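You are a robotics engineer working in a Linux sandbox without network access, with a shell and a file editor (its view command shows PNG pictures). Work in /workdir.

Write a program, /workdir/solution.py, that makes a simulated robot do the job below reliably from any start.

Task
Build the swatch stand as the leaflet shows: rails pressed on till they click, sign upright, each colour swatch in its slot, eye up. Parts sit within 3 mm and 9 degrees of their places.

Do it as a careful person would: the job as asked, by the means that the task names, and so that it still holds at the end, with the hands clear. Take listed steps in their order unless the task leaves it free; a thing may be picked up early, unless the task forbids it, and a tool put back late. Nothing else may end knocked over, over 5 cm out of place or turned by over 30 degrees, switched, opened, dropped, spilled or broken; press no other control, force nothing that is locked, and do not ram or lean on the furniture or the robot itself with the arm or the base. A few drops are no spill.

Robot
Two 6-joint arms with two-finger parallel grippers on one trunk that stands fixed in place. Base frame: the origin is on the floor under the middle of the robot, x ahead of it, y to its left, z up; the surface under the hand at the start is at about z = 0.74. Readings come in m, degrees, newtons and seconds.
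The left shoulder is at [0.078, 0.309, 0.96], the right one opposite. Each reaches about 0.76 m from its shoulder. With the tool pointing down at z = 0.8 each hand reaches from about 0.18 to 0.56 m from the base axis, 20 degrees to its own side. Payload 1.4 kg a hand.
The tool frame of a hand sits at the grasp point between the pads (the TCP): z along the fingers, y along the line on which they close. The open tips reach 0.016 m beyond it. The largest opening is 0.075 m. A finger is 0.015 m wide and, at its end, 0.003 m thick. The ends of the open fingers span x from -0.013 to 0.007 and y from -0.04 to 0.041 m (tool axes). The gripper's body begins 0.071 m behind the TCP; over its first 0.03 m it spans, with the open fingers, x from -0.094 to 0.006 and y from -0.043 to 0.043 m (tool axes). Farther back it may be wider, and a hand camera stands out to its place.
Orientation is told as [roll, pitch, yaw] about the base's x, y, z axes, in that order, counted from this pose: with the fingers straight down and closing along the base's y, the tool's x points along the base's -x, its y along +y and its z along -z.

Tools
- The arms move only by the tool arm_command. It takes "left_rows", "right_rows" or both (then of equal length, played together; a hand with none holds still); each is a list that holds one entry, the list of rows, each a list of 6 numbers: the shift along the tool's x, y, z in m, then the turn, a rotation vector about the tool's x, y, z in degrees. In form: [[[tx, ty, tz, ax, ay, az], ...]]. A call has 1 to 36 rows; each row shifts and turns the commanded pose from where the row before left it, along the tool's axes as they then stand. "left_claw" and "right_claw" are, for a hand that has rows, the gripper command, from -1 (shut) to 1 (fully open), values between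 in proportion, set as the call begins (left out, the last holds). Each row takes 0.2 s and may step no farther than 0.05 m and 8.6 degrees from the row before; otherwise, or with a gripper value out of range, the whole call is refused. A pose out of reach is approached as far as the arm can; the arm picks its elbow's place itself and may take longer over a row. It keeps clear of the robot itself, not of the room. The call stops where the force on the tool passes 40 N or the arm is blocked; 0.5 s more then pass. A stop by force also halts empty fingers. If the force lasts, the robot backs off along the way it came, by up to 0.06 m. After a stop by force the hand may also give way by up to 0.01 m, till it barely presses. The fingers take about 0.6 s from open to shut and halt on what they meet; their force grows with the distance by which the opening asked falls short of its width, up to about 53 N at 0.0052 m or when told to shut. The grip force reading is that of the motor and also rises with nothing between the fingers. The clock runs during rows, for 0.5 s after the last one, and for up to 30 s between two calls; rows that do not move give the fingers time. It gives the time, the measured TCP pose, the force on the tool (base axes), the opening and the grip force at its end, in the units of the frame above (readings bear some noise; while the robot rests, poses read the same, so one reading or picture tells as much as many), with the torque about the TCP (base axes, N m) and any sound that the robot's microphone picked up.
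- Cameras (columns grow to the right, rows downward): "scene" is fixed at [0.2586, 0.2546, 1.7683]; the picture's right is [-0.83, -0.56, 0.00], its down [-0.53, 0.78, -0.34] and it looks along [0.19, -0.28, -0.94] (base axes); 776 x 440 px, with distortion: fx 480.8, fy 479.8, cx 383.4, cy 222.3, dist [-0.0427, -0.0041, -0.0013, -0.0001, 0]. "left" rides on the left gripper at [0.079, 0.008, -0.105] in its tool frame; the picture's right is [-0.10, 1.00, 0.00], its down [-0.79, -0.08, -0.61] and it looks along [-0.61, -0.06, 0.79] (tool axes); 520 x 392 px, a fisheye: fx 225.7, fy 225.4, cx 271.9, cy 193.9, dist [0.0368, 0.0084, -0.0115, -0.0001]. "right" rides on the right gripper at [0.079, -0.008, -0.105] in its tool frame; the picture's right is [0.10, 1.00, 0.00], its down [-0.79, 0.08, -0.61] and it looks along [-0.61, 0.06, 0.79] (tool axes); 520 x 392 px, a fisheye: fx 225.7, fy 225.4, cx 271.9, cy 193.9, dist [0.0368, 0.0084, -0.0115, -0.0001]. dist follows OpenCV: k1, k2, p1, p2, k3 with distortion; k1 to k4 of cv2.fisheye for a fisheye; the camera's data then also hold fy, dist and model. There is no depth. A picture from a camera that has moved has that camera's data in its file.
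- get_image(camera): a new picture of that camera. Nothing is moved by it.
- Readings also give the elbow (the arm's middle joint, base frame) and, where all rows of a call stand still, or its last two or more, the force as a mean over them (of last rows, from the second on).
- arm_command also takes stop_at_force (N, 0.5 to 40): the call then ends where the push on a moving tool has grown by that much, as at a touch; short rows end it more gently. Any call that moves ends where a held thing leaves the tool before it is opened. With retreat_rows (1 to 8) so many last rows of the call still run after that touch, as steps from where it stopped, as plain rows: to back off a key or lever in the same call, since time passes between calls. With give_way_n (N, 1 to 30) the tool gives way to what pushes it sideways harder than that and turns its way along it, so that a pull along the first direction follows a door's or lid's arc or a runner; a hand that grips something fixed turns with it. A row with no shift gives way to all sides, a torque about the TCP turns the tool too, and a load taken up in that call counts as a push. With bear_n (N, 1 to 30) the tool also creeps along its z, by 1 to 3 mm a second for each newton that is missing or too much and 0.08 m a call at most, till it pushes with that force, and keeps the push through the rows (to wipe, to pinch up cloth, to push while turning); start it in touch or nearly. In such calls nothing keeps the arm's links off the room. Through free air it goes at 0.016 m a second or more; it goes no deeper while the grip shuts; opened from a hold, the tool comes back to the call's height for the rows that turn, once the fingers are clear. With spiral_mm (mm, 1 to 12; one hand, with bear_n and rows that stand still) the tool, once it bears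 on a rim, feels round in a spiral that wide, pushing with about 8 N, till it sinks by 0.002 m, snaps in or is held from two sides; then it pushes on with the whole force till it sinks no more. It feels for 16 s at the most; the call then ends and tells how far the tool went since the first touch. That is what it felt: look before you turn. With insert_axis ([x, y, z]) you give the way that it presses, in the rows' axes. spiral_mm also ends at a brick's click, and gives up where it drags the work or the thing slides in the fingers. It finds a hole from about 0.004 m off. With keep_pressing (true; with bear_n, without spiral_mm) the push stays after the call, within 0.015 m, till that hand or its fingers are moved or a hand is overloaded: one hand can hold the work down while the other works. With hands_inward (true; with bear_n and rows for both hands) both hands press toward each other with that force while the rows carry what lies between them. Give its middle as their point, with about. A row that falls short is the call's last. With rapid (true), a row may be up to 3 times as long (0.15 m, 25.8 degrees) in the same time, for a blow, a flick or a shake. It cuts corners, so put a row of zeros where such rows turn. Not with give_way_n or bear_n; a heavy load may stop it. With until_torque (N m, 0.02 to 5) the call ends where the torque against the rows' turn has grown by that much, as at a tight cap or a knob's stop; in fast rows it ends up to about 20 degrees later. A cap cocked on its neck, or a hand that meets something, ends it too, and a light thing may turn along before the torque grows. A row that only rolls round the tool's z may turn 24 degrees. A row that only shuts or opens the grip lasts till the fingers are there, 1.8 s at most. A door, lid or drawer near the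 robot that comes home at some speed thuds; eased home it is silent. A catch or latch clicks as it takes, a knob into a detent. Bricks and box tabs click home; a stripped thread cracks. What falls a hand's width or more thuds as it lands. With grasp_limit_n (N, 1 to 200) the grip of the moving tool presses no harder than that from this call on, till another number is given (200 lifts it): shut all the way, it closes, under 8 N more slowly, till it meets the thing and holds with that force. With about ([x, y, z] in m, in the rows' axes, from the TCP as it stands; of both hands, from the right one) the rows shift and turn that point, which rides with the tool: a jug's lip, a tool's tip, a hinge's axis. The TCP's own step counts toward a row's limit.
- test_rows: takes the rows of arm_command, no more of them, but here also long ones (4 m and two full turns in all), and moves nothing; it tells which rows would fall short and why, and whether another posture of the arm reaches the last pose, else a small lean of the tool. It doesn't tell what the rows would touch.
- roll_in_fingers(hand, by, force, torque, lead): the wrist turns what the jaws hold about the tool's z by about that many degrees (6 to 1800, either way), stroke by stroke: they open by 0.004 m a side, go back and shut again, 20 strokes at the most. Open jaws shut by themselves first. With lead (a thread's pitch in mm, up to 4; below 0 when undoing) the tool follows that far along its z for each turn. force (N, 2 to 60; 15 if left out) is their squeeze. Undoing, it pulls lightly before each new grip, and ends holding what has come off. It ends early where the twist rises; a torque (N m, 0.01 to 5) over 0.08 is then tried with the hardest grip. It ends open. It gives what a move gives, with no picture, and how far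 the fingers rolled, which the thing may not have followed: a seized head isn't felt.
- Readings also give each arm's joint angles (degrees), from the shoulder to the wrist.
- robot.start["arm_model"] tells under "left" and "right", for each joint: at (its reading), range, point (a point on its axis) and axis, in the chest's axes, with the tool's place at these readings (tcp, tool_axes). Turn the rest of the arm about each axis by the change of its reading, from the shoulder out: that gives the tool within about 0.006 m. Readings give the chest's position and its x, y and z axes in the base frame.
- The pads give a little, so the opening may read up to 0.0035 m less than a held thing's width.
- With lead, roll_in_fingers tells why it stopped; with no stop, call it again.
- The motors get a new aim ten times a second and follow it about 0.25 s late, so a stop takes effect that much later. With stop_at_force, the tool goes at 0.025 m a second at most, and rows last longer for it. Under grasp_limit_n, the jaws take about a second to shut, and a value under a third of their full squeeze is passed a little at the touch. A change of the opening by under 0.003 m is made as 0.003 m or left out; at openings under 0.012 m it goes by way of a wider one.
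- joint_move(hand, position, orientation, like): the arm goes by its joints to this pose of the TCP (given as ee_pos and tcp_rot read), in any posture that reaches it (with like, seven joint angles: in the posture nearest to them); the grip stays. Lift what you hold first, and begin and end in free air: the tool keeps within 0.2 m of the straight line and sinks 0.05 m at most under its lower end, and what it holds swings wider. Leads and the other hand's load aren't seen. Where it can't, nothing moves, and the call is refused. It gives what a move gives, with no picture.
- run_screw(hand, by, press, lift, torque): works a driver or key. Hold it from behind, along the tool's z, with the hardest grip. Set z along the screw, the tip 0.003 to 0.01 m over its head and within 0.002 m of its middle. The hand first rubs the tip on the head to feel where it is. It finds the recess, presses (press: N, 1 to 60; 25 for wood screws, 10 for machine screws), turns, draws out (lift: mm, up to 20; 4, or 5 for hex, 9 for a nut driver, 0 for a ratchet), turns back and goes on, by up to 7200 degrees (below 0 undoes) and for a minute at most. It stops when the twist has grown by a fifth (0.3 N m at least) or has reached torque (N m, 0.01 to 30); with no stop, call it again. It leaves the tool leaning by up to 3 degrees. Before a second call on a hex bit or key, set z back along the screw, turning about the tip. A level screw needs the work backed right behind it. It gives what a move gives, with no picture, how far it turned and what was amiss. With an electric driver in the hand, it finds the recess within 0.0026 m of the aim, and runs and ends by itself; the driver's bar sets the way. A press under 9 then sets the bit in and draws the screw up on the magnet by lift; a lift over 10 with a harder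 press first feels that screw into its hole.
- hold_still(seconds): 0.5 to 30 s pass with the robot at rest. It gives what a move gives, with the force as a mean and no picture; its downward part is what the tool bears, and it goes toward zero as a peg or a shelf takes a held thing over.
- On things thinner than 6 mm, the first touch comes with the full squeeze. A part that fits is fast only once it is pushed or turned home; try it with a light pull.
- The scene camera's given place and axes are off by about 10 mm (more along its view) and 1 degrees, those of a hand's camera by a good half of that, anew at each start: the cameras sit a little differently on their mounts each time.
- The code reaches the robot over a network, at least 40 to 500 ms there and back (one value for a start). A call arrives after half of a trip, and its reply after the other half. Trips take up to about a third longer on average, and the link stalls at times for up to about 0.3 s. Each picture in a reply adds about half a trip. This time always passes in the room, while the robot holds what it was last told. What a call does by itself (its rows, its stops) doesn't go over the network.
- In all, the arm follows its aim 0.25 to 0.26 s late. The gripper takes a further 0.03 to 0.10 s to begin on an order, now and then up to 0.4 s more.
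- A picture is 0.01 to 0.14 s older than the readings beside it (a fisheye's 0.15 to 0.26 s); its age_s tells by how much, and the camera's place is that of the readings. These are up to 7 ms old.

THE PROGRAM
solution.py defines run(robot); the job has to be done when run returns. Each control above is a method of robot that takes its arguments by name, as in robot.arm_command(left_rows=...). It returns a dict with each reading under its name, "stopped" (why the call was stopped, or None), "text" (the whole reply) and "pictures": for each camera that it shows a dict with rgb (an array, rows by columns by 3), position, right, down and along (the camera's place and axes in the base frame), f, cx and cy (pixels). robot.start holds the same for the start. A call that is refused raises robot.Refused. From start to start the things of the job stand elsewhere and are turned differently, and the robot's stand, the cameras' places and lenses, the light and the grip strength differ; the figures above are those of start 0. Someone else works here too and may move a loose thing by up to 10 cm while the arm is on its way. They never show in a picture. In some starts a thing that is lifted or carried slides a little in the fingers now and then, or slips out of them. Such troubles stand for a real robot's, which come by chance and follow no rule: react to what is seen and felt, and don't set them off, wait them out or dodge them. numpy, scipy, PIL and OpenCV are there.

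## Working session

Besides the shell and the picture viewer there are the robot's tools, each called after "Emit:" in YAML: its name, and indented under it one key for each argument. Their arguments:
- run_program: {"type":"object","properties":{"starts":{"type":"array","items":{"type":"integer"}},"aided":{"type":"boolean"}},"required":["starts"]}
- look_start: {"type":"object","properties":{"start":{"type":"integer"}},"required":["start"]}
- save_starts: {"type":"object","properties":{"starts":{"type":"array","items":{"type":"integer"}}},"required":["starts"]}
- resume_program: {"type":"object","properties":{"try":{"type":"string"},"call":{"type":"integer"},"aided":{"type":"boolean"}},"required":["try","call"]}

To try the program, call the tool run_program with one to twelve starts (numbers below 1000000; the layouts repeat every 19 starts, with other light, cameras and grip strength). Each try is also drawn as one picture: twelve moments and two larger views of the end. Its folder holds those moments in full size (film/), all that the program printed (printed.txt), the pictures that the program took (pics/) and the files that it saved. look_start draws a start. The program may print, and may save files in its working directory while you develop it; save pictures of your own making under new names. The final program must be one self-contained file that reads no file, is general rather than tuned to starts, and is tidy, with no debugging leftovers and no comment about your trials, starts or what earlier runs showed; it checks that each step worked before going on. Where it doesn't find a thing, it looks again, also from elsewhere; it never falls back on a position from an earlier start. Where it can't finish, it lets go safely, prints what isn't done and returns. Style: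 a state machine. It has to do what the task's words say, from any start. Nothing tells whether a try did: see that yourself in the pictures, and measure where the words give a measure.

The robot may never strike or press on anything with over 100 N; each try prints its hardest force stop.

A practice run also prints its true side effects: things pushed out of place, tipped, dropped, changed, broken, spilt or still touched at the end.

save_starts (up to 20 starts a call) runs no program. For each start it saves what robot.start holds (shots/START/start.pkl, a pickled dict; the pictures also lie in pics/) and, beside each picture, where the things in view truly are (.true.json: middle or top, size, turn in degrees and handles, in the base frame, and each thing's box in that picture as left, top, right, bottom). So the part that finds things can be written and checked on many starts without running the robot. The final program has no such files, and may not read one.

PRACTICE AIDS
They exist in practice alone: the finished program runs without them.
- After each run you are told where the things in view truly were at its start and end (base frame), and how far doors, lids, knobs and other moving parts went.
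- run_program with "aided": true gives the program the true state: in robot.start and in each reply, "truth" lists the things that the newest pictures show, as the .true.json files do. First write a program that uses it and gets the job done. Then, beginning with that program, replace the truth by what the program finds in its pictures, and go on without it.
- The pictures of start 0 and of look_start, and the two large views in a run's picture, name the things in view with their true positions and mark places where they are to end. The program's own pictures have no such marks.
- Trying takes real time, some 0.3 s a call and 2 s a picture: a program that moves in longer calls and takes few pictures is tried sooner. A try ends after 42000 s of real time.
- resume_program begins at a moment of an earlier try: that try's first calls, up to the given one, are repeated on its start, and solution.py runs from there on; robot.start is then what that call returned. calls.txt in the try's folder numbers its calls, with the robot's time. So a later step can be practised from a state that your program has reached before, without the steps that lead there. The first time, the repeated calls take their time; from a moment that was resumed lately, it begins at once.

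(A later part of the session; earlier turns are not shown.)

```bash
cd /workdir; head -c 28000 src/c_job.py
```

```text
from b_rig import *

# ---------------------------------------------------------------- the job

LEAN = 20
WORK_PLACE, WORK_YAW = np.array([345, -5, TABLE_Z]), 180
TRAY_VIEWS = ((430, 300, 0), (400, 240, 15), (400, 370, -15), (470, 300, 0))
FALLEN = spread((5, 5, 5), (4, 3, 3))
IN_SLOT = spread((0.5, 0.3, 0.2), (2.5, 0.5, 1))
IN_TRAY = IN_SLOT[[1, 0, 2, 4, 3, 5]]
IN_JAWS = spread((1.0, 0.15, 1.0), (0.5, 1.0, 0.5))
SLID = spread((0.5, 0.05, 0.5), (0.1, 0.5, 0.1))
CLICKED = spread(0.3, (0.5, 0.1, 0.1))
LET_GO = spread((0.6, 0.4, 3), (3, 1, 1))
ASKEW = spread((4, 0.4, 4), (3, 12, 1))
HAND_OVER_PLACE, SIGN_OVER_PLACE = (420, 0, 900), (480, 0, 965)
FEELING_SPOTS = ((0, 0), (0, 2), (0, -2), (2.5, -1), (2.5, 1.5), (-2.5, 1), (-2.5, -1.5), (0, -4), (0, 4))
COLOUR_NAMES = [name for row in ROWS.values() for name in row]
SIGN_TILT, SIGN_PLUMB = 4, (-2.2, 1.0)
PATIENCE = 8


def resting_poses(part, centre, yaws):
    """A part standing and lying on either side, for each yaw."""
    rests = [np.eye(4)] + [pose((0, side * part.height / 2, part.width / 2), rx(90 * side)) for side in (-1, 1)]
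    return [[pose(centre, rz(yaw)) @ rest for yaw in yaws] for rest in rests]


def rolled(part, T):
    """The poses that a part takes as it rolls about its length."""
    level = Rotation.align_vectors([T[:3, 0], UP], [(1, 0, 0), UP], [np.inf, 1])[0].as_matrix()
    middle = part.height / 2 * UP
    return [pose(apply(T, middle), level @ rx(angle)) @ pose(-middle) for angle in range(0, 360, 30)]


def standing(part):
    return part.T[2, 2] > 0.7


def rest_frame(part, up=UP):
    """A frame (in the part's axes) under the middle of the face that is down, and the part's width and height there.
    A rail is never taken to stand on end, nor the sign to lie flat."""
    size, local = (part.high[0] - part.low[0])[:3], up @ part.T[:3, :3]
    k = np.argmax(np.abs(local) * (part.kind != "rail", part.kind != "sign", 1))
    z = np.sign(local[k]) * np.eye(3)[k]
    x = np.eye(3)[2 if part.kind != "rail" and k < 2 else 0]
    y = np.cross(z, x)
    return pose(part.height / 2 * UP - size[k] / 2 * z, np.array([x, y, z]).T), size @ np.abs(y), size[k]


def side_room(points, bodies):
    """Least level distance from the points to anything that rises above them."""
    least = 25.0
    for body in bodies:
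        out = body.outside(points)
        gaps = np.linalg.norm(np.maximum(out[..., :2], 0), axis=2) + np.minimum(out[..., :2].max(2), 0)
        least = min(least, np.where(out[..., 2] < 0, gaps, least).min())
    return least


class Grasp:
    """A tool pose T in a part's axes, with the way back from it and the width that the jaws will meet."""

    def __init__(self, arm, part, T, back, width, poor):
        self.arm, self.part, self.T, self.back, self.width, self.poor = arm, part, T, back, width, poor
        self.opening = self.cost = None

    def before(self, step):
        return self.part.T @ shifted(self.T, self.back * step)


class Job(Rig):
    """The state machine: each state is a method that returns the next one, or raises Trouble."""

    def __init__(self, robot):
        super().__init__(robot)
        self.plinth, self.sign = make_plinth(self.belief), make_sign(self.belief)
        self.trays = {arm: make_tray(self.belief) for arm in self.arms}
        self.rails = {name: make_rail(self.belief, name) for name in ("low", "middle", "high")}
        self.swatches = [make_swatch(self.belief) for _ in COLOUR_NAMES]
        self.views, self.todo, self.done, self.lost, self.left_out = {}, [], [], [], []
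        self.arm = self.grasp = None
        self.troubles, self.nudges, self.slides, self.placing, self.homes = 0, [0.0], Counter(), False, {}

    # ------------------------------------------------------------ finding things

    def park(self, arm):
        place = tool_pose((330, 340 * arm.side, 930 + 60 * (arm.held is self.sign)), 0, 10)
        if distance(arm.T, place)[0] > 25:
            self.travel(arm, place)

    def view_from(self, arm, T):
        """Takes a free hand to a viewpoint if that is within reach and clear. Returns whether it did."""
        if arm.held or arm.room(T) < 2 or clearance(apply(T, gripper_points(75)), self.obstacles(arm)) < 12:
            return False
        self.park(self.other(arm))
        self.travel(arm, T, 75)
        return True

    def middle(self):
        return np.mean([tray.T[1, 3] for tray in self.trays.values()])

    def calibrate(self):
        """Finds how each camera sits on its hand from pictures of the fingers."""
        for arm in self.arms:
            self.move(arm, tool_pose((310, 330 * arm.side, 900), 0, 0), opening=75)
            for opening in (75, 30):
                self.grip(arm, opening)
                view = self.look(arm)
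                fit(view, [arm], lambda: Marks.on_fingers(view), 0.4)
        return self.find_trays

    def find_trays(self):
        for arm, tray in self.trays.items():
            if tray not in self.scene:
                self.find_tray(arm, tray)
        leaflet = make_leaflet(self.belief)
        leaflet.mean = pose(np.mean([tray.T[:3, 3] for tray in self.trays.values()], 0))
        self.unseen.append(leaflet)
        return self.find_parts

    def find_tray(self, arm, tray):
        """Finds a tray and the colours of its swatches, and keeps three pictures of it."""
        swatches = [swatch for swatch in self.swatches if not swatch.parent][:len(TRAY_PLACES)]
        for x, y, yaw in TRAY_VIEWS:
            self.move(arm, tool_pose((x, y * arm.side, 970), yaw * arm.side, 15), opening=75)
            view = self.look(arm)
            if self.shows_tray(view, tray, swatches):
                break
        else:
            raise Trouble(f"the {arm.name} tray is not to be seen")
        for place in TRAY_PLACES:
            tray.hole(*place, STRIP_TOP, 2.6, 15.8, chamfer=0)
        self.store(view, tray)
        for side in (1, -1):
            self.move(arm, self.within_reach(arm, tool_pose(apply(tray.T, (-45, 10 * side, 150)), 70 * side, 10)))
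            view = self.look(arm)
            if self.see(view, tray, *swatches):
                self.views[tray].append(self.store(view, tray))
        self.name_swatches()
        self.move(arm, tool_pose((330, 340 * arm.side, 930), 0, 10))

    def shows_tray(self, view, tray, swatches):
        """Searches a picture for a tray. It only counts as found if swatches then show in all of its slots."""
        start, scene = self.belief.save(), self.scene
        poses = [pose((545, 305 * view.arm.side, TABLE_Z), rz(turn)) for turn in range(-15, 16, 3)]
        if hunt([view], tray, [], poses, grid(140, 180, 5, 5), 0.85, bonus=swatch_contrast):
            for swatch, place in zip(swatches, TRAY_PLACES):
                swatch.put(tray, pose((*place, TRAY_FLOOR), rz(-90)), IN_TRAY)
            self.scene, self.views[tray] = [*scene, tray, *swatches], [view]
            self.name_swatches()
            if self.see(view, tray, *swatches, need=0.62 - 0.05 * self.troubles):
                return True
        self.belief.restore(start)
        self.scene = scene
        return False

    def name_swatches(self):
        found = [swatch for swatch in self.swatches if swatch.parent]
        colours = [swatch_colour(self.views[swatch.parent], swatch) for swatch in found]
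        for swatch, name in zip(found, name_colours(colours, COLOUR_NAMES)):
            swatch.name, swatch.colour[:] = name + " swatch", COLOURS[name]
        self.note([s.name[:5] for s in found], np.array(colours[-6:]).round().tolist())

    def find_parts(self):
        """Finds the sign and the rails in the pictures of the trays."""
        def stand_sign(tray):
            self.sign.put(tray, pose((SIGN_STRIP_X, 0, TRAY_FLOOR), rz(-90)), IN_TRAY)
            return sum(Marks.on_bodies(view, [self.sign], self.scene + [self.sign]).score() for view in self.views[tray])

        self.note("sign", [stand_sign(t) for t in self.trays.values()])
        tray = max(self.trays.values(), key=stand_sign)
        stand_sign(tray)
        tray.box((SIGN_STRIP_X - 7, -95, TRAY_FLOOR), (SIGN_STRIP_X + 7, 95, STRIP_TOP), "tray")
        self.scene.append(self.sign)
        start, sightings = self.belief.save(), []
        for rail, (tray, views) in product(self.rails.values(), self.views.items()):
            for poses in resting_poses(rail, apply(tray.T, (55, 0, TRAY_FLOOR)), yaw_of(tray.T) + np.arange(-114, -65, 6)):
                if hunt(views, rail, self.scene, poses, grid(65, 36, 4, 6, tray.T[:3, :3]), 0.33, tries=3, bonus=apart_from(self.scene, rail)):
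                    evidence = sum(Marks.on_bodies(view, [rail], self.scene + [rail]).evidence() for view in views)
                    sightings.append((evidence, rail, views, rail.T))
                self.belief.restore(start)
        self.note([(round(e), r.name[0], T[:3, 3].round().tolist()) for e, r, _, T in sightings])
        for _, rail, views, T in sorted(sightings, key=lambda sighting: -sighting[0]):
            if rail not in self.scene and choose(views, rail, self.scene, [T], ON_LEVEL, 0.25, apart_from(self.scene, rail)):
                self.scene.append(rail)
        self.lost = [rail for rail in self.rails.values() if rail not in self.scene]
        for rail in self.lost:
            rail.mean = pose((500, self.middle(), TABLE_Z))
        self.views = {}
        return self.read_leaflet

    def read_leaflet(self):
        """Gives each part its seat and puts the parts in the leaflet's order."""
        for row, rail in self.rails.items():
            rail.holder, rail.seat = self.plinth, pose((0, RAIL_Y[row], RAIL_Z))
        named = {swatch.name: swatch for swatch in self.swatches}
        self.todo = list(self.rails.values())
        for row, names in ROWS.items():
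            for name, x in zip(names, SLOT_X):
                swatch = named[name + " swatch"]
                swatch.holder, swatch.seat = self.rails[row], pose((x, 0, RAIL_HEIGHT[row] - SLOT_DEPTH))
                self.todo.append(swatch)
        self.sign.holder, self.sign.seat = self.plinth, pose((0, RIDGE_Y, RIDGE_TOP - RIDGE_DEPTH))
        self.todo.append(self.sign)
        return self.find_plinth

    def find_plinth(self):
        self.plinth.mean = pose((470, self.middle(), TABLE_Z))
        for arm in self.arms:
            self.move(arm, tool_pose((460, self.middle() + 70 * arm.side, 950), -25 * arm.side, 25))
            view = self.look(arm)
            self.see(view, *family(self.trays[arm], self.scene))
            poses = [self.plinth.T @ pose(rotation=rz(yaw)) for yaw in range(0, 360, 6)]
            if self.plinth in self.scene:
                self.keep_track(view, [self.plinth])
            elif hunt([view], self.plinth, self.scene, poses, grid(170, 130, 8, 8), 0.55, blur=3):
                self.scene.append(self.plinth)
            self.park(arm)
        if self.plinth not in self.scene:
            self.lost.insert(0, self.plinth)
        return self.search

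    def look_around(self, place, thing):
        """Pictures of a place from up to three sides, each tied to the things that are known there."""
        views, known = [], [body for body in self.scene if body not in family(thing, self.scene)]
        for arm in sorted(self.arms, key=lambda arm: np.linalg.norm(arm.base - place)):
            bearing = np.degrees(np.arctan2(*(place - arm.base)[1::-1])) + 7 * self.troubles - 15
            for turn in (0, 60, -60):
                if len(views) < 3 and self.view_from(arm, self.within_reach(arm, looking_at(place, bearing + turn, 20, 290))):
                    view = self.look(arm)
                    for holder in (body for body in (*self.trays.values(), self.plinth) if body in known):
                        self.see(view, *family(holder, known))
                    views.append(self.store(view))
        return views

    def search(self):
        """Finds whatever is lost: first around where it was, then all over the table."""
        while self.lost:
            thing = self.lost[0]
            last = np.r_[thing.T[:2, 3], TABLE_Z]
            others = [np.array([x, self.middle() + y, TABLE_Z]) for x in (330, 540) for y in (-300, 0, 300)]
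            for place in [last] + sorted(others, key=lambda place: np.linalg.norm(place - last)):
                if self.locate(thing, place, self.look_around(place, thing)):
                    break
            else:
                if thing.kind in ("swatch", "sign"):
                    return self.give_up
                raise Trouble(f"the {thing.name} is not to be seen")
            self.scene += [thing] * (thing not in self.scene)
            self.lost.remove(thing)
        return self.draw_plinth

    def locate(self, thing, place, views):
        """Looks for a thing in pictures of a place. Returns whether it was found."""
        if not views:
            return False
        if thing.kind in ("plinth", "tray"):
            turns = range(0, 360, 6) if thing is self.plinth else range(-24, 25, 4)
            poses = [pose(place, rz(yaw_of(thing.T) + turn)) for turn in turns]
            score = hunt(views, thing, self.scene, poses, grid(140, 140, 7, 7), 0.5, blur=3)
        else:
            silhouette = Silhouette(views, thing, [body for body in self.scene if body is not thing])
            shifts = np.vstack([grid(144, 144, 8, 8) + height * UP for height in (3, 17, 35)])
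            poses = resting_poses(thing, place, range(0, 180, 9))
            guesses = silhouette.guesses(sum(poses, []), shifts)
            self.info = [(T, silhouette.cover(apply(T, silhouette.points), 1) / 2) for T in guesses]
            if thing.kind == "rail":
                guesses = [T for guess in guesses for T in rolled(thing, guess)]
            if thing is self.sign:
                guesses += [T @ pose(thing.height * UP, rx(180)) for T in guesses]
                guesses += [T for view in views for T in distinct(scan(view, [thing], poses[0], grid(144, 144, 6, 6) + 3 * UP, 3), 3)]
            score = choose(views, thing, self.scene, [thing.T, thing.holder.T @ thing.seat, *guesses], FALLEN, 0.55, silhouette.bonus)
        self.note("located", thing.name, score, thing.T[:3, 3], yaw_of(thing.T), thing.T[:3, 2])
        return score > 0

    def observe(self, arm, part):
        """Takes a picture, fits the things near the hand and then the part. Returns how well that fits."""
        view = self.look(arm)
        needed = self.plinth if part.parent in self.arms and part is self.arm.held and self.placing else part.parent
        for holder in (*self.trays.values(), self.plinth):
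            bodies = [body for body in family(holder, self.scene) if body is not part]
            if needed in bodies:
                self.keep_track(view, bodies)
            elif holder is not part and np.linalg.norm((holder.T - arm.T)[:2, 3]) < 200:
                self.see(view, *bodies, need=0.55)
        if part.parent in self.arms:
            edge_on = part.parent is arm and part.kind != "rail"
            return self.follow(view, [part], [k * SLID for k in ((0,) if edge_on else (1, 5, 14))], TIPS)
        if part.parent:
            return self.follow(view, [part], (0, ASKEW) if part.parent is part.holder else (0,))
        self.keep_track(view, family(part, self.scene))

    # ------------------------------------------------------------ setting the plinth

    def work_room(self, T):
        """The least margin with which both hands reach the seats of a plinth that stands at T."""
        places = [(x, RAIL_Y[row], RAIL_Z + RAIL_HEIGHT[row] + 90) for row in ("low", "high") for x in SLOT_X[::3]]
        places += [(8, RAIL_Y[row], RAIL_Z + 4) for row in self.rails if self.rails[row] in self.todo]
        return min(arm.room(T @ tips_at(place, 180, LEAN)) for place in places for arm in self.arms)

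    def work_pose(self):
        """Where the plinth is best worked on: between the trays, its front to the left."""
        rim = np.array([(x, y, 6) for x in np.linspace(-210, 105, 22) for y in np.linspace(-92, 92, 13)])
        things = [body for body in self.scene if not body.parent and body is not self.plinth]
        poses = [pose(WORK_PLACE + step, rz(WORK_YAW)) for step in sorted(grid(20, 100, 10, 10), key=np.linalg.norm)]
        return max(poses, key=lambda T: min(self.work_room(T), 20) + 5 * min(side_room(apply(T, rim), things), 10))

    def plinth_way(self, goal):
        start = self.plinth.T
        if abs(wrap(WORK_YAW - yaw_of(start))) < 15 and start[0, 3] < goal[0, 3] + 30:
            return between(start, goal, 10, 3)
        open_place = pose((WORK_PLACE[0] + 20, self.middle(), TABLE_Z), start[:3, :3])
        turned = pose(open_place[:3, 3], goal[:3, :3])
        return between(start, open_place, 10, 5) + between(open_place, turned, 10, 5) + between(turned, goal, 10, 5)

    def plan_slide(self, body, way):
        """A hold on one of its bars that takes a body far along its way, and how far. A tilted hold, or one on
        a bar's very end or on a tenon, is weak: it only serves to draw the body nearer."""
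        plans, free = [], [arm for arm in self.arms if not arm.held]
        spots = [(bar @ pose((x, 0, 0)), width, abs(x) / 20 + 20 * (length / 2 - abs(x) < 10)) for bar, length, width in body.bars
                 for x in (0, -35, 35, -70, 70, -80, 80, -88, 88) if abs(x) < length / 2]
        for arm, (spot, width, cost), yaw, lean, tilt in product(free, spots, (0, 180), (LEAN, 5, 35), range(-32, 33, 8)):
            opening = min(width + 22, 4 * width)
            grasp = Grasp(arm, body, spot @ tips_at((0, 0, opening / 200 * abs(tilt)), yaw, lean, tilt), UP, width, bool(tilt) or cost >= 20)
            grasp.opening, room = opening, min(arm.room(grasp.before(0)), arm.room(grasp.before(30)))
            if room > 5:
                steps = next((k for k, T in enumerate(way) if arm.room(T @ grasp.T) < 8 or grasp.poor and T[0, 3] < WORK_PLACE[0] + 90), len(way))
                worth = min(steps, 25) + 0.3 * steps + 5 * (steps == len(way)) - cost - abs(tilt) - abs(lean - LEAN) / 10 + min(room, 20) / 10
                plans.append((worth, steps, grasp))
        for _, steps, grasp in sorted(plans, key=lambda plan: -plan[0]):
            points = gripper_points(grasp.opening)
            if steps and min(clearance(apply(grasp.before(step), points), self.obstacles(grasp.arm)) for step in (0, 25)) > 0:
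                return grasp, steps
        raise Trouble(f"there is no way to slide the {body.name}", body)

    def count_slide(self, body):
        self.slides[body] += 1
        if self.slides[body] > 16:
            raise Trouble(f"sliding does not bring the {body.name} within reach")

    def slide(self, body, way):
        """Slides the plinth or a tray over the table, as far along a way as one hold allows."""
        self.count_slide(body)
        grasp, steps = self.plan_slide(body, way)
        self.note("plan", body.name, grasp.arm.name, steps, len(way), grasp.T[:3, 3], grasp.T[:3, 2], way[-1][:2, 3])
        arm, across = grasp.arm, unit(grasp.T[:3, 1] * (1, 1, 0))
        self.park(self.other(arm))
        self.close_in(grasp, 85)
        self.shut(grasp)
        held = inv(body.T) @ arm.T
        held = shifted(held, across * (across @ (grasp.T - held)[:3, 3]))
        self.move(arm, *[shifted(T @ held, UP) for T in way[:steps]], pace=15, free=False)
        at = arm.T @ inv(held)
        self.leave_at(grasp, pose((*at[:2, 3], TABLE_Z), rz(yaw_of(at))))

    def leave_at(self, grasp, T):
        """Lets go of something that has been slid to T. Jaws that have lost it stay shut, lest they wedge in a gap."""
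        arm, body = grasp.arm, grasp.part
        body.put(None, T, ON_LEVEL)
        if arm.opening < grasp.width / 2:
            raise Trouble(f"the {body.name} slipped out of the fingers", body)
        self.grip(arm, grasp.opening)
        self.move(arm, self.within_reach(arm, shifted(arm.T, 60 * UP)))
        self.observe(arm, body)

    def draw_plinth(self):
        """Slides and turns the plinth until both hands can work on it."""
        goal, turn = self.work_pose(), abs(wrap(WORK_YAW - yaw_of(self.plinth.T)))
        self.note("room", self.work_room(goal), self.work_room(self.plinth.T), turn)
        if turn < 8 and self.work_room(self.plinth.T) > min(self.work_room(goal) - 8, 15) - 2 * self.slides[self.plinth]:
            return self.next_part
        self.slide(self.plinth, self.plinth_way(goal))
        for arm in self.arms:
            self.park(arm)
        return self.draw_plinth

    def draw_tray(self):
        """Slides a tray nearer, until the next part can be drawn straight up out of its slot."""
        part = self.todo[0]
        tray, start = part.parent, part.parent.mean
        rim = np.array([(x, y, 6) for x in np.linspace(-127, 127, 13) for y in (-135, 135)])
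        for length, bearing in product(range(10, 200, 10), (0, -15, 15, -30, 30)):
            step = -rz(bearing)[:, 0]
            tray.mean = shifted(start, length * step)
            if side_room(apply(tray.T, rim), [self.plinth]) > 0 and self.plan_grasp(part, 1.5 + length / 50):
                break
        else:
            tray.mean = start
            raise Trouble("there is no way to take the " + part.name, part)
        tray.mean = start
        self.homes.setdefault(tray, start)
        self.slide(tray, between(start, shifted(start, (length + 10) * step), 10, 3))
        return self.pick

    def return_trays(self):
        """Slides the trays that were drawn nearer back to where they stood."""
        for tray, home in self.homes.items():
            if distance(tray.T, home)[0] > 20:
                self.slide(tray, between(tray.T, home, 10, 3))
                return self.return_trays
        return self.inspect

    # ------------------------------------------------------------ taking parts

    def next_part(self):
        if not self.todo:
            return self.return_trays
        part, self.placing = self.todo[0], False
        if part.parent not in self.arms:
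            if part.kind != "rail" and self.at_seat(part):
                return self.check
            return self.pick if standing(part) else self.read_part
        self.arm = part.parent
        if part.mean[2, 2] < -0.7:
            return self.carry
        return self.hand_over if self.rights(self.arm, part, inv(part.mean)) else self.set_down

    def read_part(self):
        """Looks at a part that lies to see which way its slots or its eye point."""
        part = self.todo[0]
        middle = apply(part.T, part.height / 2 * UP)
        for turn, reach, side, arm in product((0, 25, -25, 50, -50), (190, 230), (90, -90), self.arms):
            if self.view_from(arm, looking_at(middle, yaw_of(part.T) + side + turn, 25, reach)):
                self.observe(arm, part)
                self.other_way_up(self.look(arm), part, 0.1)
                break
        return self.pick

    def grasps(self, part, height):
        """Ways to take a part of this height, cheapest first: cost, place, bite, yaw, lean and tilt."""
        deepest = min(max(height - 3, 4), dict(rail=22, swatch=14, sign=16)[part.kind])
        if part.kind == "rail":
            spots = (0, 30, 60, 88) if standing(part) else (55, 70, 85)
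            places = {side * x: (x - spots[0]) / 10 for x in spots for side in (-1, 1)}
        elif standing(part):
            places = {0: 0}
        else:
            places = {0: 0, -30: 3, 30: 3} if part is self.sign else {-12: 0, -18: 1, -5: 2}
        tilts = (-3, 0, 3) if part.parent else range(-48, 49, 4) if part is self.sign else range(-34, 35, 2)
        return sorted((places[x] + abs(tilt) / 2 + abs(lean - LEAN) / 8 + 12 * (deepest / bite - 1), x, bite, yaw, lean, tilt)
                      for x, bite, yaw, lean, tilt in product(places, np.linspace(deepest, 3, 11), (0, 180), (LEAN, 5, -10), tilts))

    @staticmethod
    def rights(arm, part, T):
        """Whether handing a part over from a grasp leaves it more upright in the other hand."""
        if part.kind == "rail":
            return T[0, 3] * np.sign(T[0, 0]) < -38 and T[2, 1] * arm.side < 0.5
        return part.kind == "sign" or T[2, 0] > 0.7 and T[2, 3] < part.height / 2

    def serves(self, grasp):
        """Whether a grasp suits what comes after it."""
        arm, part, T = grasp.arm, grasp.part, grasp.T
        if T[2, 2] > -0.5 if part is self.sign else not standing(part):
            return self.rights(arm, part, T)
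        if T[0, 0] < 0 and not (part is self.sign and part.parent):
            T = pose(rotation=rz(180)) @ T
        return T[0, 0] > 0 and arm.room(part.holder.T @ part.seat @ self.upright(T)) > 0

    @staticmethod
    def upright(T):
        """A grasp as it is once the jaws have set the part's faces along their own."""
        return tips_at(apply(T, TIPS), 180, -np.degrees(np.arcsin(T[2, 0])))

    def plan_grasp(self, part, least=np.inf, up=UP):
        """The cheapest grasp of a part that is within reach, clear of its neighbours and well clear of the loose
        swatches, if there is one. A poor one only serves to slide a rail."""
        rest, width, height = rest_frame(part, up)
        best, things = None, self.scene + self.unseen
        loose = [swatch for swatch in self.swatches if swatch is not part]
        for (cost, x, bite, yaw, lean, tilt), arm in product(self.grasps(part, height), self.arms):
            if cost >= least:
                break
            grasp = Grasp(arm, part, rest @ tips_at((x, 0, height - bite - width / 2 * abs(rx(tilt)[2, 1])), yaw, lean, tilt),
                          rest[:3, :3] @ rz(yaw) @ rx(tilt) @ UP, width, bite < min(7, height - 1) or abs(x) > 30 and standing(part))
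            way = [grasp.before(step) for step in (0, 10, 25)]
            if way[0][2, 2] > -0.3 or min(arm.room(way[0]), arm.room(way[2])) < 3:
                continue
            if not self.serves(grasp):
                grasp.poor, cost = True, cost + 25
            if cost >= least or grasp.poor and part.kind != "rail":
                continue
            for opening in np.minimum(width + np.array([16, 10, 24]), 75):
                gap = min(clearance(apply(T, gripper_points(opening)), things) for T in way)
                total = cost + 4 * max(0, 2.5 - gap) ** 2 + 0.2 * max(0, 6 - gap) + max(0, 3 - arm.room(way[0]) / 10)
                if gap <= 0 or total >= least:
                    continue
                spare = min(clearance(apply(way[0], gripper_points(size)), loose, 0) for size in (opening, width))
                total += max(0, 5 - spare) ** 2
                if spare > 0 and total < least:
                    best, least, grasp.opening, grasp.cost = grasp, total, opening, total
                    self.info = (x, bite, yaw, lean, tilt, gap, spare)
        return best

    def plan_scoop(self):
        """A grasp of the fallen sign with one finger under a raised edge. Each hand-over that it calls for counts against it."""
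        best, least = None, np.inf
        for angle in (0, 90, -90, 180):
            extra = abs(angle) / 6
            grasp = self.plan_grasp(self.sign, least - extra, self.sign.T[:3, :3] @ ry(angle) @ UP)
            if grasp:
                best, least = grasp, grasp.cost + extra
                self.note("scoop", angle, grasp.cost, grasp.arm.name, grasp.opening, np.round(self.info, 1))
        return best

    def close_in(self, grasp, far=60):
        """Brings the open jaws around a part, guided by pictures."""
        arm, part = grasp.arm, grasp.part
        self.travel(arm, self.within_reach(arm, grasp.before(far)), grasp.opening)
        for step, within in ((25, 2.5), (0, 1.5), (None, None)):
            self.observe(arm, part)
            if step == 0:
                self.settle(arm, grasp.before(25), 2.5, 1)
            if step is not None:
                self.move(arm, grasp.before(step), pace=10 + step)
        self.settle(arm, grasp.before(0), 1
```

```bash
cd /workdir; tail -c +28001 src/c_job.py | head -c 29000
```

```text
.5, 2)

    def shut(self, grasp):
        self.grip(grasp.arm, 0)
        if not -3 < grasp.arm.opening - grasp.width < (14 if grasp.part is self.sign else 6):
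            self.grip(grasp.arm, grasp.opening)
            raise Trouble(f"the {grasp.part.name} is not between the fingers", grasp.part)

    def take(self, grasp):
        """Shuts the jaws, which sets the part's faces along their own."""
        arm, part = grasp.arm, grasp.part
        self.shut(grasp)
        T = inv(arm.T) @ part.T
        face = T[:3, np.abs(T[1, :3]).argmax()]
        turn = Rotation.align_vectors([(0, 1, 0)], [face * np.sign(face[1])])[0].as_matrix()
        T = shifted(pose(rotation=turn) @ shifted(T, -TIPS), TIPS)
        T[1, 3] -= apply(T, (0, 0, part.height / 2))[1]
        part.put(arm, T, IN_JAWS)
        arm.held, arm.grip_width = part, grasp.width

    def let_go(self, arm, holder, sigma):
        part, arm.held = arm.held, None
        part.put(holder, inv(holder.T) @ part.T if holder else part.T, sigma)
        self.grip(arm, min(arm.grip_width + 14, 75))

    def pick(self):
        part = self.todo[0]
        in_tray = part.parent in self.trays.values()
        grasp = self.plan_scoop() if part is self.sign and not part.parent else self.plan_grasp(part, 8 if in_tray else np.inf)
        if not grasp and in_tray:
            return self.draw_tray
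        if not grasp:
            raise Trouble("there is no way to take the " + part.name, part)
        self.note("grasp", part.name, grasp.cost, grasp.arm.name, grasp.opening, np.round(self.info, 1))
        arm, self.arm, self.grasp = grasp.arm, grasp.arm, grasp
        self.park(self.other(arm))
        self.close_in(grasp)
        return self.pull_free if grasp.poor and not self.at_seat(part) else self.lift

    def lift(self):
        """Takes a part up. The sign, if it has fallen, is first swung up about its far edge till it lies along the fingers."""
        arm, part = self.arm, self.grasp.part
        fallen, lay, far_edge = not part.parent, part.T, rest_frame(part, -arm.T[:3, 2])[0][:3, 3]
        self.take(self.grasp)
        if part.kind == "rail" and self.at_seat(part):
            return self.press
        if part is self.sign and fallen:
            self.move(arm, shifted(arm.T, apply(lay, far_edge) - apply(part.T, far_edge)), pace=6, free=False)
        start = arm.T
        self.move(arm, shifted(start, 18 * UP), pace=6, free=False, rest=0)
        self.move(arm, self.within_reach(arm, shifted(start, 65 * UP)), rest=1)
        return self.set_down if self.grasp.poor else self.next_part

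    def pull_free(self):
        """Slides a rail that is hemmed in or far off to where it can be taken better. If no slide helps, it is lifted out."""
        arm, part = self.arm, self.grasp.part
        self.count_slide(part)
        start, (rest, width, _) = part.T, rest_frame(part)
        things = [body for body in self.obstacles(arm) if body is not part]
        foot = apply(start @ rest, [(x, y * width, 5) for x in np.linspace(-99, 99, 23) for y in (-0.5, 0.5)])
        steps = np.array(list(product((0, -20, 20, -50, 50, -90, 90), (0, -10, 10, -20, 20, -30, 30, -60, 60), (0,)))) @ rz(yaw_of(start)).T
        least, shift, enough = self.grasp.cost - 2, None, min(2, side_room(foot, things) - 0.5)
        for step in sorted(steps[1:], key=np.linalg.norm):
            if arm.room(shifted(arm.T, step)) > 2 and all(side_room(foot + step * k / 6, things) > enough for k in range(1, 7)):
                part.mean, price = shifted(start, step), np.linalg.norm(step) / 20
                grasp = self.plan_grasp(part, least - price - 0.5)
                if grasp:
                    least, shift = grasp.cost + price, step
        part.mean = start
        self.note("pull", shift, least)
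        if shift is None:
            return self.lift
        self.shut(self.grasp)
        self.move(arm, shifted(arm.T, shift), pace=6, free=False)
        self.leave_at(self.grasp, shifted(start, shift))
        return self.pick

    def plan_hand_over(self, giver, taker, part):
        """Where a rail or swatch is held out, and how the other hand takes it by its top."""
        stage = pose(HAND_OVER_PLACE, rx(45 * giver.side))
        rest, width, height = rest_frame(part, -giver.side * giver.T[:3, 1] if part.kind == "rail" else part.T[:3, 2])
        place = min((stage @ pose(rotation=rz(yaw)) @ inv(rest) for yaw in (0, 180)), key=lambda T: (T @ inv(part.mean))[2, 2])
        spot = (-8, 0, max(height - 20, 3)) if part.kind == "rail" else (0, 0, height - 14)
        return place, Grasp(taker, part, inv(place) @ stage @ tips_at(spot, 0, LEAN), rest[:3, 2], width, False)

    def plan_sign_over(self, giver, taker, sign):
        """Where the sign is held out, and how the other hand takes it by an edge next to the held one, the top if that is one."""
        plans = []
        for angle, turn, roll, yaw in product((0,) if sign.mean[2, 2] < 0.7 else (90, -90), (90, -90), (45, 30, 60), (0, 180)):
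            rest, width, height = rest_frame(sign, sign.T[:3, :3] @ ry(angle) @ UP)
            place = pose(SIGN_OVER_PLACE, rx(roll * giver.side) @ rz(turn)) @ pose(-height / 2 * UP) @ inv(rest)
            grasp = Grasp(taker, sign, rest @ tips_at((0, 0, height - 16), yaw, LEAN), rest[:3, 2], width, False)
            rooms = [taker.room(place @ shifted(grasp.T, step * grasp.back)) for step in (0, 40)]
            if (place @ inv(sign.mean))[2, 2] < 0:
                plans.append((min(giver.room(place @ inv(sign.mean)), *rooms, 15), place, grasp))
        self.note("over", [round(p[0]) for p in plans])
        return max(plans, key=lambda plan: plan[0])[1:]

    def hand_over(self):
        """Turns a part that lay on its side halfway up and lets the other hand take it from its own side."""
        giver, taker, part = self.arm, self.other(self.arm), self.arm.held
        place, grasp = (self.plan_sign_over if part is self.sign else self.plan_hand_over)(giver, taker, part)
        grasp.opening = grasp.width + 20
        self.travel(giver, place @ inv(part.mean))
        self.observe(giver, part)
        if part.kind == "rail":
            self.travel(taker, self.within_reach(taker, grasp.before(70)), grasp.opening)
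            if self.other_way_up(self.look(taker), part, 12):
                raise Trouble(f"the {part.name} is the other way up")
        self.close_in(grasp, 70)
        self.take(grasp)
        giver.held = None
        self.grip(giver, min(giver.grip_width + 24, 75))
        self.move(giver, giver.T @ pose((0, 0, -40)), giver.T @ pose((0, 0, -90)), pace=15)
        self.park(giver)
        self.observe(taker, part)
        return self.next_part

    def put_on_table(self, arm):
        """Sets what a hand holds down on a free place."""
        part = arm.held
        rest = rest_frame(part, -arm.T[:3, 2])[0]
        points, things = self.outline(arm, 60), self.obstacles(arm)
        poses = [pose((x, y * arm.side, TABLE_Z), rz(yaw)) @ inv(rest) @ inv(part.mean)
                 for x, y, yaw in product((310, 270), (290, 350, 230, 410), (90, -90, 0, 180))]
        T = max(poses, key=lambda T: min(arm.room(T), clearance(apply(shifted(T, 25 * UP), points), things),
                                         side_room(apply(T @ part.mean, part.points), things), 15))
        self.park(self.other(arm))
        self.travel(arm, shifted(T, 50 * UP))
        self.move(arm, shifted(T, -2 * UP), pace=6, free=False)
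        part.mean = inv(arm.T) @ T @ part.mean
        self.let_go(arm, None, ON_LEVEL)
        self.move(arm, shifted(arm.T, 60 * UP))
        return part

    def set_down(self):
        """Lays down a part that has to be taken another way."""
        self.observe(self.arm, self.put_on_table(self.arm))
        return self.next_part

    # ------------------------------------------------------------ placing parts

    def over_seat(self, part, height):
        """The tool pose that holds a part this far above its seat."""
        return part.holder.T @ shifted(part.seat, height * UP) @ inv(part.mean)

    def offset(self, part):
        """Shift (mm) and turn (degrees) of a part from its seat, in its holder's axes."""
        T = inv(part.holder.T) @ part.T
        step = difference(part.seat, T @ pose(rotation=rz(180 * (T[0, 0] < 0))))
        return np.r_[step[:3], np.degrees(step[3:])]

    def at_seat(self, part):
        return np.all(np.abs(self.offset(part)) < ((3, 3, 7, 8, 4, 3) if part.kind == "rail" else (2.5, 2.5, 4, 8.5, 5, 5)))

    def carry(self):
        """Brings a part over its seat and sees how it sits in the fingers. A hand sees its own swatch or sign
        edge-on, so for these the other hand watches too."""
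        arm, part, self.placing = self.arm, self.arm.held, True
        if self.over_seat(part, 0)[0, 0] > 0:
            part.mean = part.mean @ pose(rotation=rz(180))
        eyes = [arm] if part.kind == "rail" else [self.other(arm), arm]
        self.travel(arm, self.within_reach(arm, self.over_seat(part, part.depth + 55)))
        if part.kind != "rail":
            self.watch(eyes[0], apply(part.T, (0, 0, 20)))
        from_high = [self.observe(eye, part) for eye in eyes]
        if part.kind == "rail" and slots_agree(self.look(arm), part, self.scene) is False:
            part.turn_over()
            raise Trouble(f"the {part.name} is the other way up")
        self.move(arm, self.over_seat(part, part.depth + 15))
        from_low = [self.observe(eye, part) for eye in eyes]
        if not (from_high[0] or from_low[0]) and self.troubles < 3:
            raise Trouble(f"the {part.name} is not to be seen in the fingers")
        return self.lead_in if part is self.sign else self.insert

    def lead_in(self):
        """Dips one corner of the sign into the ridge, slides it to the slot's end and brings the other corner down."""
        arm, sign = self.arm, self.sign
        corner = np.array([sign.high[0, 0], 0, 0])

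        def tipped(inset, aside, height, tilt=SIGN_TILT):
            return self.plinth.T @ sign.seat @ pose(corner + (-inset, aside, height), ry(tilt)) @ pose(-corner) @ inv(sign.mean)

        def corner_heights():
            self.observe(self.other(arm), sign)
            self.note("corners", self.offset(sign), apply(inv(self.plinth.T @ sign.seat) @ sign.T, corner))
            return apply(inv(self.plinth.T @ sign.seat) @ sign.T, [corner, -corner])[:, 2]

        for aside in -arm.side * np.array([0.7, 0.7, 2.5, -1.5]):
            self.move(arm, tipped(5, aside, sign.depth + 4), pace=6)
            self.observe(arm, sign)
            corner_heights()
            self.settle(arm, tipped(5, aside, sign.depth + 4), 0.8, 2)
            self.move(arm, tipped(5, aside, sign.depth - 7), pace=2, free=False)
            if corner_heights()[0] < sign.depth - 3.5:
                break
        else:
            raise Trouble("the sign's corner does not find the slot")
        self.move(arm, tipped(-2, 0, sign.depth - 7), tipped(-2, 0, 3, 0), tipped(0, 0, 0, 0), pace=2, free=False)
        if corner_heights().max() > 5:
            raise Trouble("the sign does not go in")
        return self.release

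    def insert(self):
        arm, part = self.arm, self.arm.held
        self.move(arm, self.over_seat(part, part.depth + 4))
        self.observe(arm, part)
        self.note("off", self.offset(part))
        self.settle(arm, self.over_seat(part, part.depth + 4), 1.2, 2)
        if distance(arm.T, self.over_seat(part, part.depth + 4))[0] > 6:
            raise Trouble(f"the {part.name} cannot be brought over its seat")
        self.move(arm, self.over_seat(part, 0), pace=3, free=False)
        self.note("in", self.offset(part))
        return self.feel

    def feel(self):
        """Circles and twists a part that stands on the rim, at one spot after the other, till it sinks in."""
        arm, part = self.arm, self.arm.held
        rim, spots = self.offset(part)[2], list(FEELING_SPOTS)
        while (here := self.offset(part))[2] > part.depth - (3 if part.kind == "rail" else 5.5):
            if not spots:
                raise Trouble(f"the {part.name} does not go in")
            spot = spots.pop(0)
            middle = np.r_[here[:2] if here[2] < min(rim - 0.8, part.depth - 2) else spot, min(here[2], part.depth)]
            way = [pose(middle + 2 * rz(angle)[:, 1], rz(2 * np.sin(np.radians(1.5 * angle)))) for angle in range(0, 481, 30)]
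            self.move(arm, *[part.holder.T @ part.seat @ T @ inv(part.mean) for T in (*way, pose(middle))], load=4.5)
            self.note("felt", spot, self.offset(part))
        if np.abs(here[:2]).max() > 5:
            raise Trouble(f"the {part.name} has come down beside its seat")
        return self.press

    def press(self):
        """Presses a rail till it clicks, and a swatch lightly onto the floor of its slot."""
        arm, part = self.arm, self.arm.held
        if part.kind != "rail":
            self.push(arm, [1, 2, 3, 4])
            return self.release
        for force in (29, 37):
            if not self.clicks:
                self.push(arm, [*np.linspace(5, force, 7), force, force, force / 2, 2])
        if not self.clicks:
            raise Trouble(f"the {part.name} does not click")
        return self.release

    def release(self):
        arm, part = self.arm, self.arm.held
        self.plinth.loosen(PUSHED)
        self.note("pressed", self.offset(part))
        self.move(arm, shifted(arm.T, -max(self.offset(part)[2], 0) * UP), free=False)
        self.note("let go", self.offset(part))
        self.let_go(arm, part.holder, IN_SLOT)
        part.put(part.holder, part.seat, CLICKED if part.kind == "rail" else LET_GO)
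        self.move(arm, shifted(arm.T, 45 * UP), pace=15)
        return self.check

    def viewpoints(self, place):
        """Takes a hand to one view of a place on the stand after the other, and yields that hand."""
        left, right = self.arms
        self.watch(left, place)
        yield left
        for arm, yaw in ((left, -85), (left, -50), (right, 70), (left, -115)):
            if self.view_from(arm, looking_at(place, yaw, 25, 190)):
                yield arm

    def in_place(self, part):
        """Looks at a part until it is plainly seen in its place; if it never is, the pictures vote, the clear ones counting most."""
        votes = 0
        for arm in self.viewpoints(apply(part.holder.T @ part.seat, (part.height - 5) * UP)):
            part.put(part.holder, part.seat, LET_GO)
            seen = self.observe(arm, part)
            self.note("left", seen, self.offset(part))
            if seen > 0.6 and self.at_seat(part):
                return True
            votes += seen ** 4 * (1 if self.at_seat(part) else -1)
        return votes > 0

    def check(self):
        """A rail has shown by its click that it is home; anything else has to be seen in its place."""
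        part = self.todo[0]
        if part.kind == "rail":
            self.plinth.bars.append((shifted(part.seat, max(part.height - 16, 4) * UP), 2 * part.high[0, 0], part.width))
        elif not self.in_place(part):
            raise Trouble(f"the {part.name} is not in its place", part)
        elif part is self.sign and not SIGN_PLUMB[0] < self.offset(part)[3] < SIGN_PLUMB[1] and len(self.nudges) < 7:
            return self.straighten
        self.done.append(self.todo.pop(0))
        self.troubles = self.clicks = 0
        return self.next_part

    def straighten(self):
        """Narrows the jaws around the top of a sign that leans in its slot, so that it comes to stand on its foot.
        Each time they are set a little farther against the lean than they were before."""
        arm, sign = self.arm, self.sign
        aside = np.clip(self.nudges[-1] + 1.2 * np.sign(self.offset(sign)[3]), -4, 4)
        grasp = Grasp(arm, self.plinth, sign.seat @ tips_at((0, aside, sign.height - 12), 180, LEAN), UP, sign.width, False)
        grasp.opening = sign.width + 28
        self.park(self.other(arm))
        self.close_in(grasp)
        self.play(arm, [], sign.width + 2, rest=8)
        self.nudges.append(apply(inv(self.plinth.T @ sign.seat) @ arm.T, TIPS)[1])
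        self.note("nudged", aside, self.nudges)
        self.play(arm, [], grasp.opening, rest=5)
        self.move(arm, shifted(arm.T, 45 * UP), pace=15)
        return self.check

    # ------------------------------------------------------------ ending and recovering

    def inspect(self):
        """Looks at every loose part of the finished stand once more."""
        self.park(self.arms[1])
        for part in sorted((part for part in self.done if part.kind != "rail"), key=lambda part: part.seat[0, 3]):
            if not self.in_place(part):
                self.done.remove(part)
                self.todo.append(part)
                raise Trouble(f"the {part.name} has left its place", part)
        return self.finish

    def finish(self):
        for arm in self.arms:
            self.park(arm)

    def give_up(self):
        """Lets go safely, and goes on with the other parts unless they depend on this one."""
        for arm in self.arms:
            if arm.held:
                self.put_on_table(arm)
        if not self.todo or self.todo[0].kind == "rail":
            return self.finish
        self.left_out.append(self.todo.pop(0))
        self.lost = [thing for thing in self.lost if thing not in self.left_out]
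        self.troubles = 0
        return self.search

    def back_off(self):
        """Gets both hands clear; what they hold stays in them. After repeated trouble the arms are trusted less,
        and a rail is set down to be found and taken anew."""
        for arm in sorted(self.arms, key=lambda arm: bool(arm.held)):
            if self.troubles > 1:
                self.belief.fade(arm.block[:12], 0.9, np.r_[OFFSET_SIGMA, SAG_SIGMA])
            if arm.held:
                self.move(arm, self.within_reach(arm, shifted(arm.T, 50 * UP)), pace=15)
            elif clearance(apply(arm.T, gripper_points(round(arm.opening))), self.scene) < 20:
                self.move(arm, self.within_reach(arm, shifted(arm.T, -50 * arm.T[:3, 2])), pace=15)
            self.park(arm)
        if self.troubles > PATIENCE:
            return self.give_up
        for arm in self.arms:
            if arm.held and arm.held.kind == "rail" and self.troubles % 3 == 0:
                self.lost.append(self.put_on_table(arm))
        return self.search if self.todo or self.done else self.find_trays

    def step(self, state):
        return state()

    def run(self, state=None):
        state = state or self.calibrate
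        while state:
            try:
                state = self.step(state)
            except (Trouble, self.robot.Refused) as trouble:
                self.note("TROUBLE", trouble)
                self.troubles += 1
                lost = getattr(trouble, "lost", None)
                if lost and lost.parent not in self.arms and lost not in self.lost:
                    self.lost.append(lost)
                state = self.back_off if self.troubles <= PATIENCE + 3 else None
        if self.left_out or self.todo or not self.done:
            print("Not done:", ", ".join(part.name for part in self.left_out + self.todo) or "everything")
```

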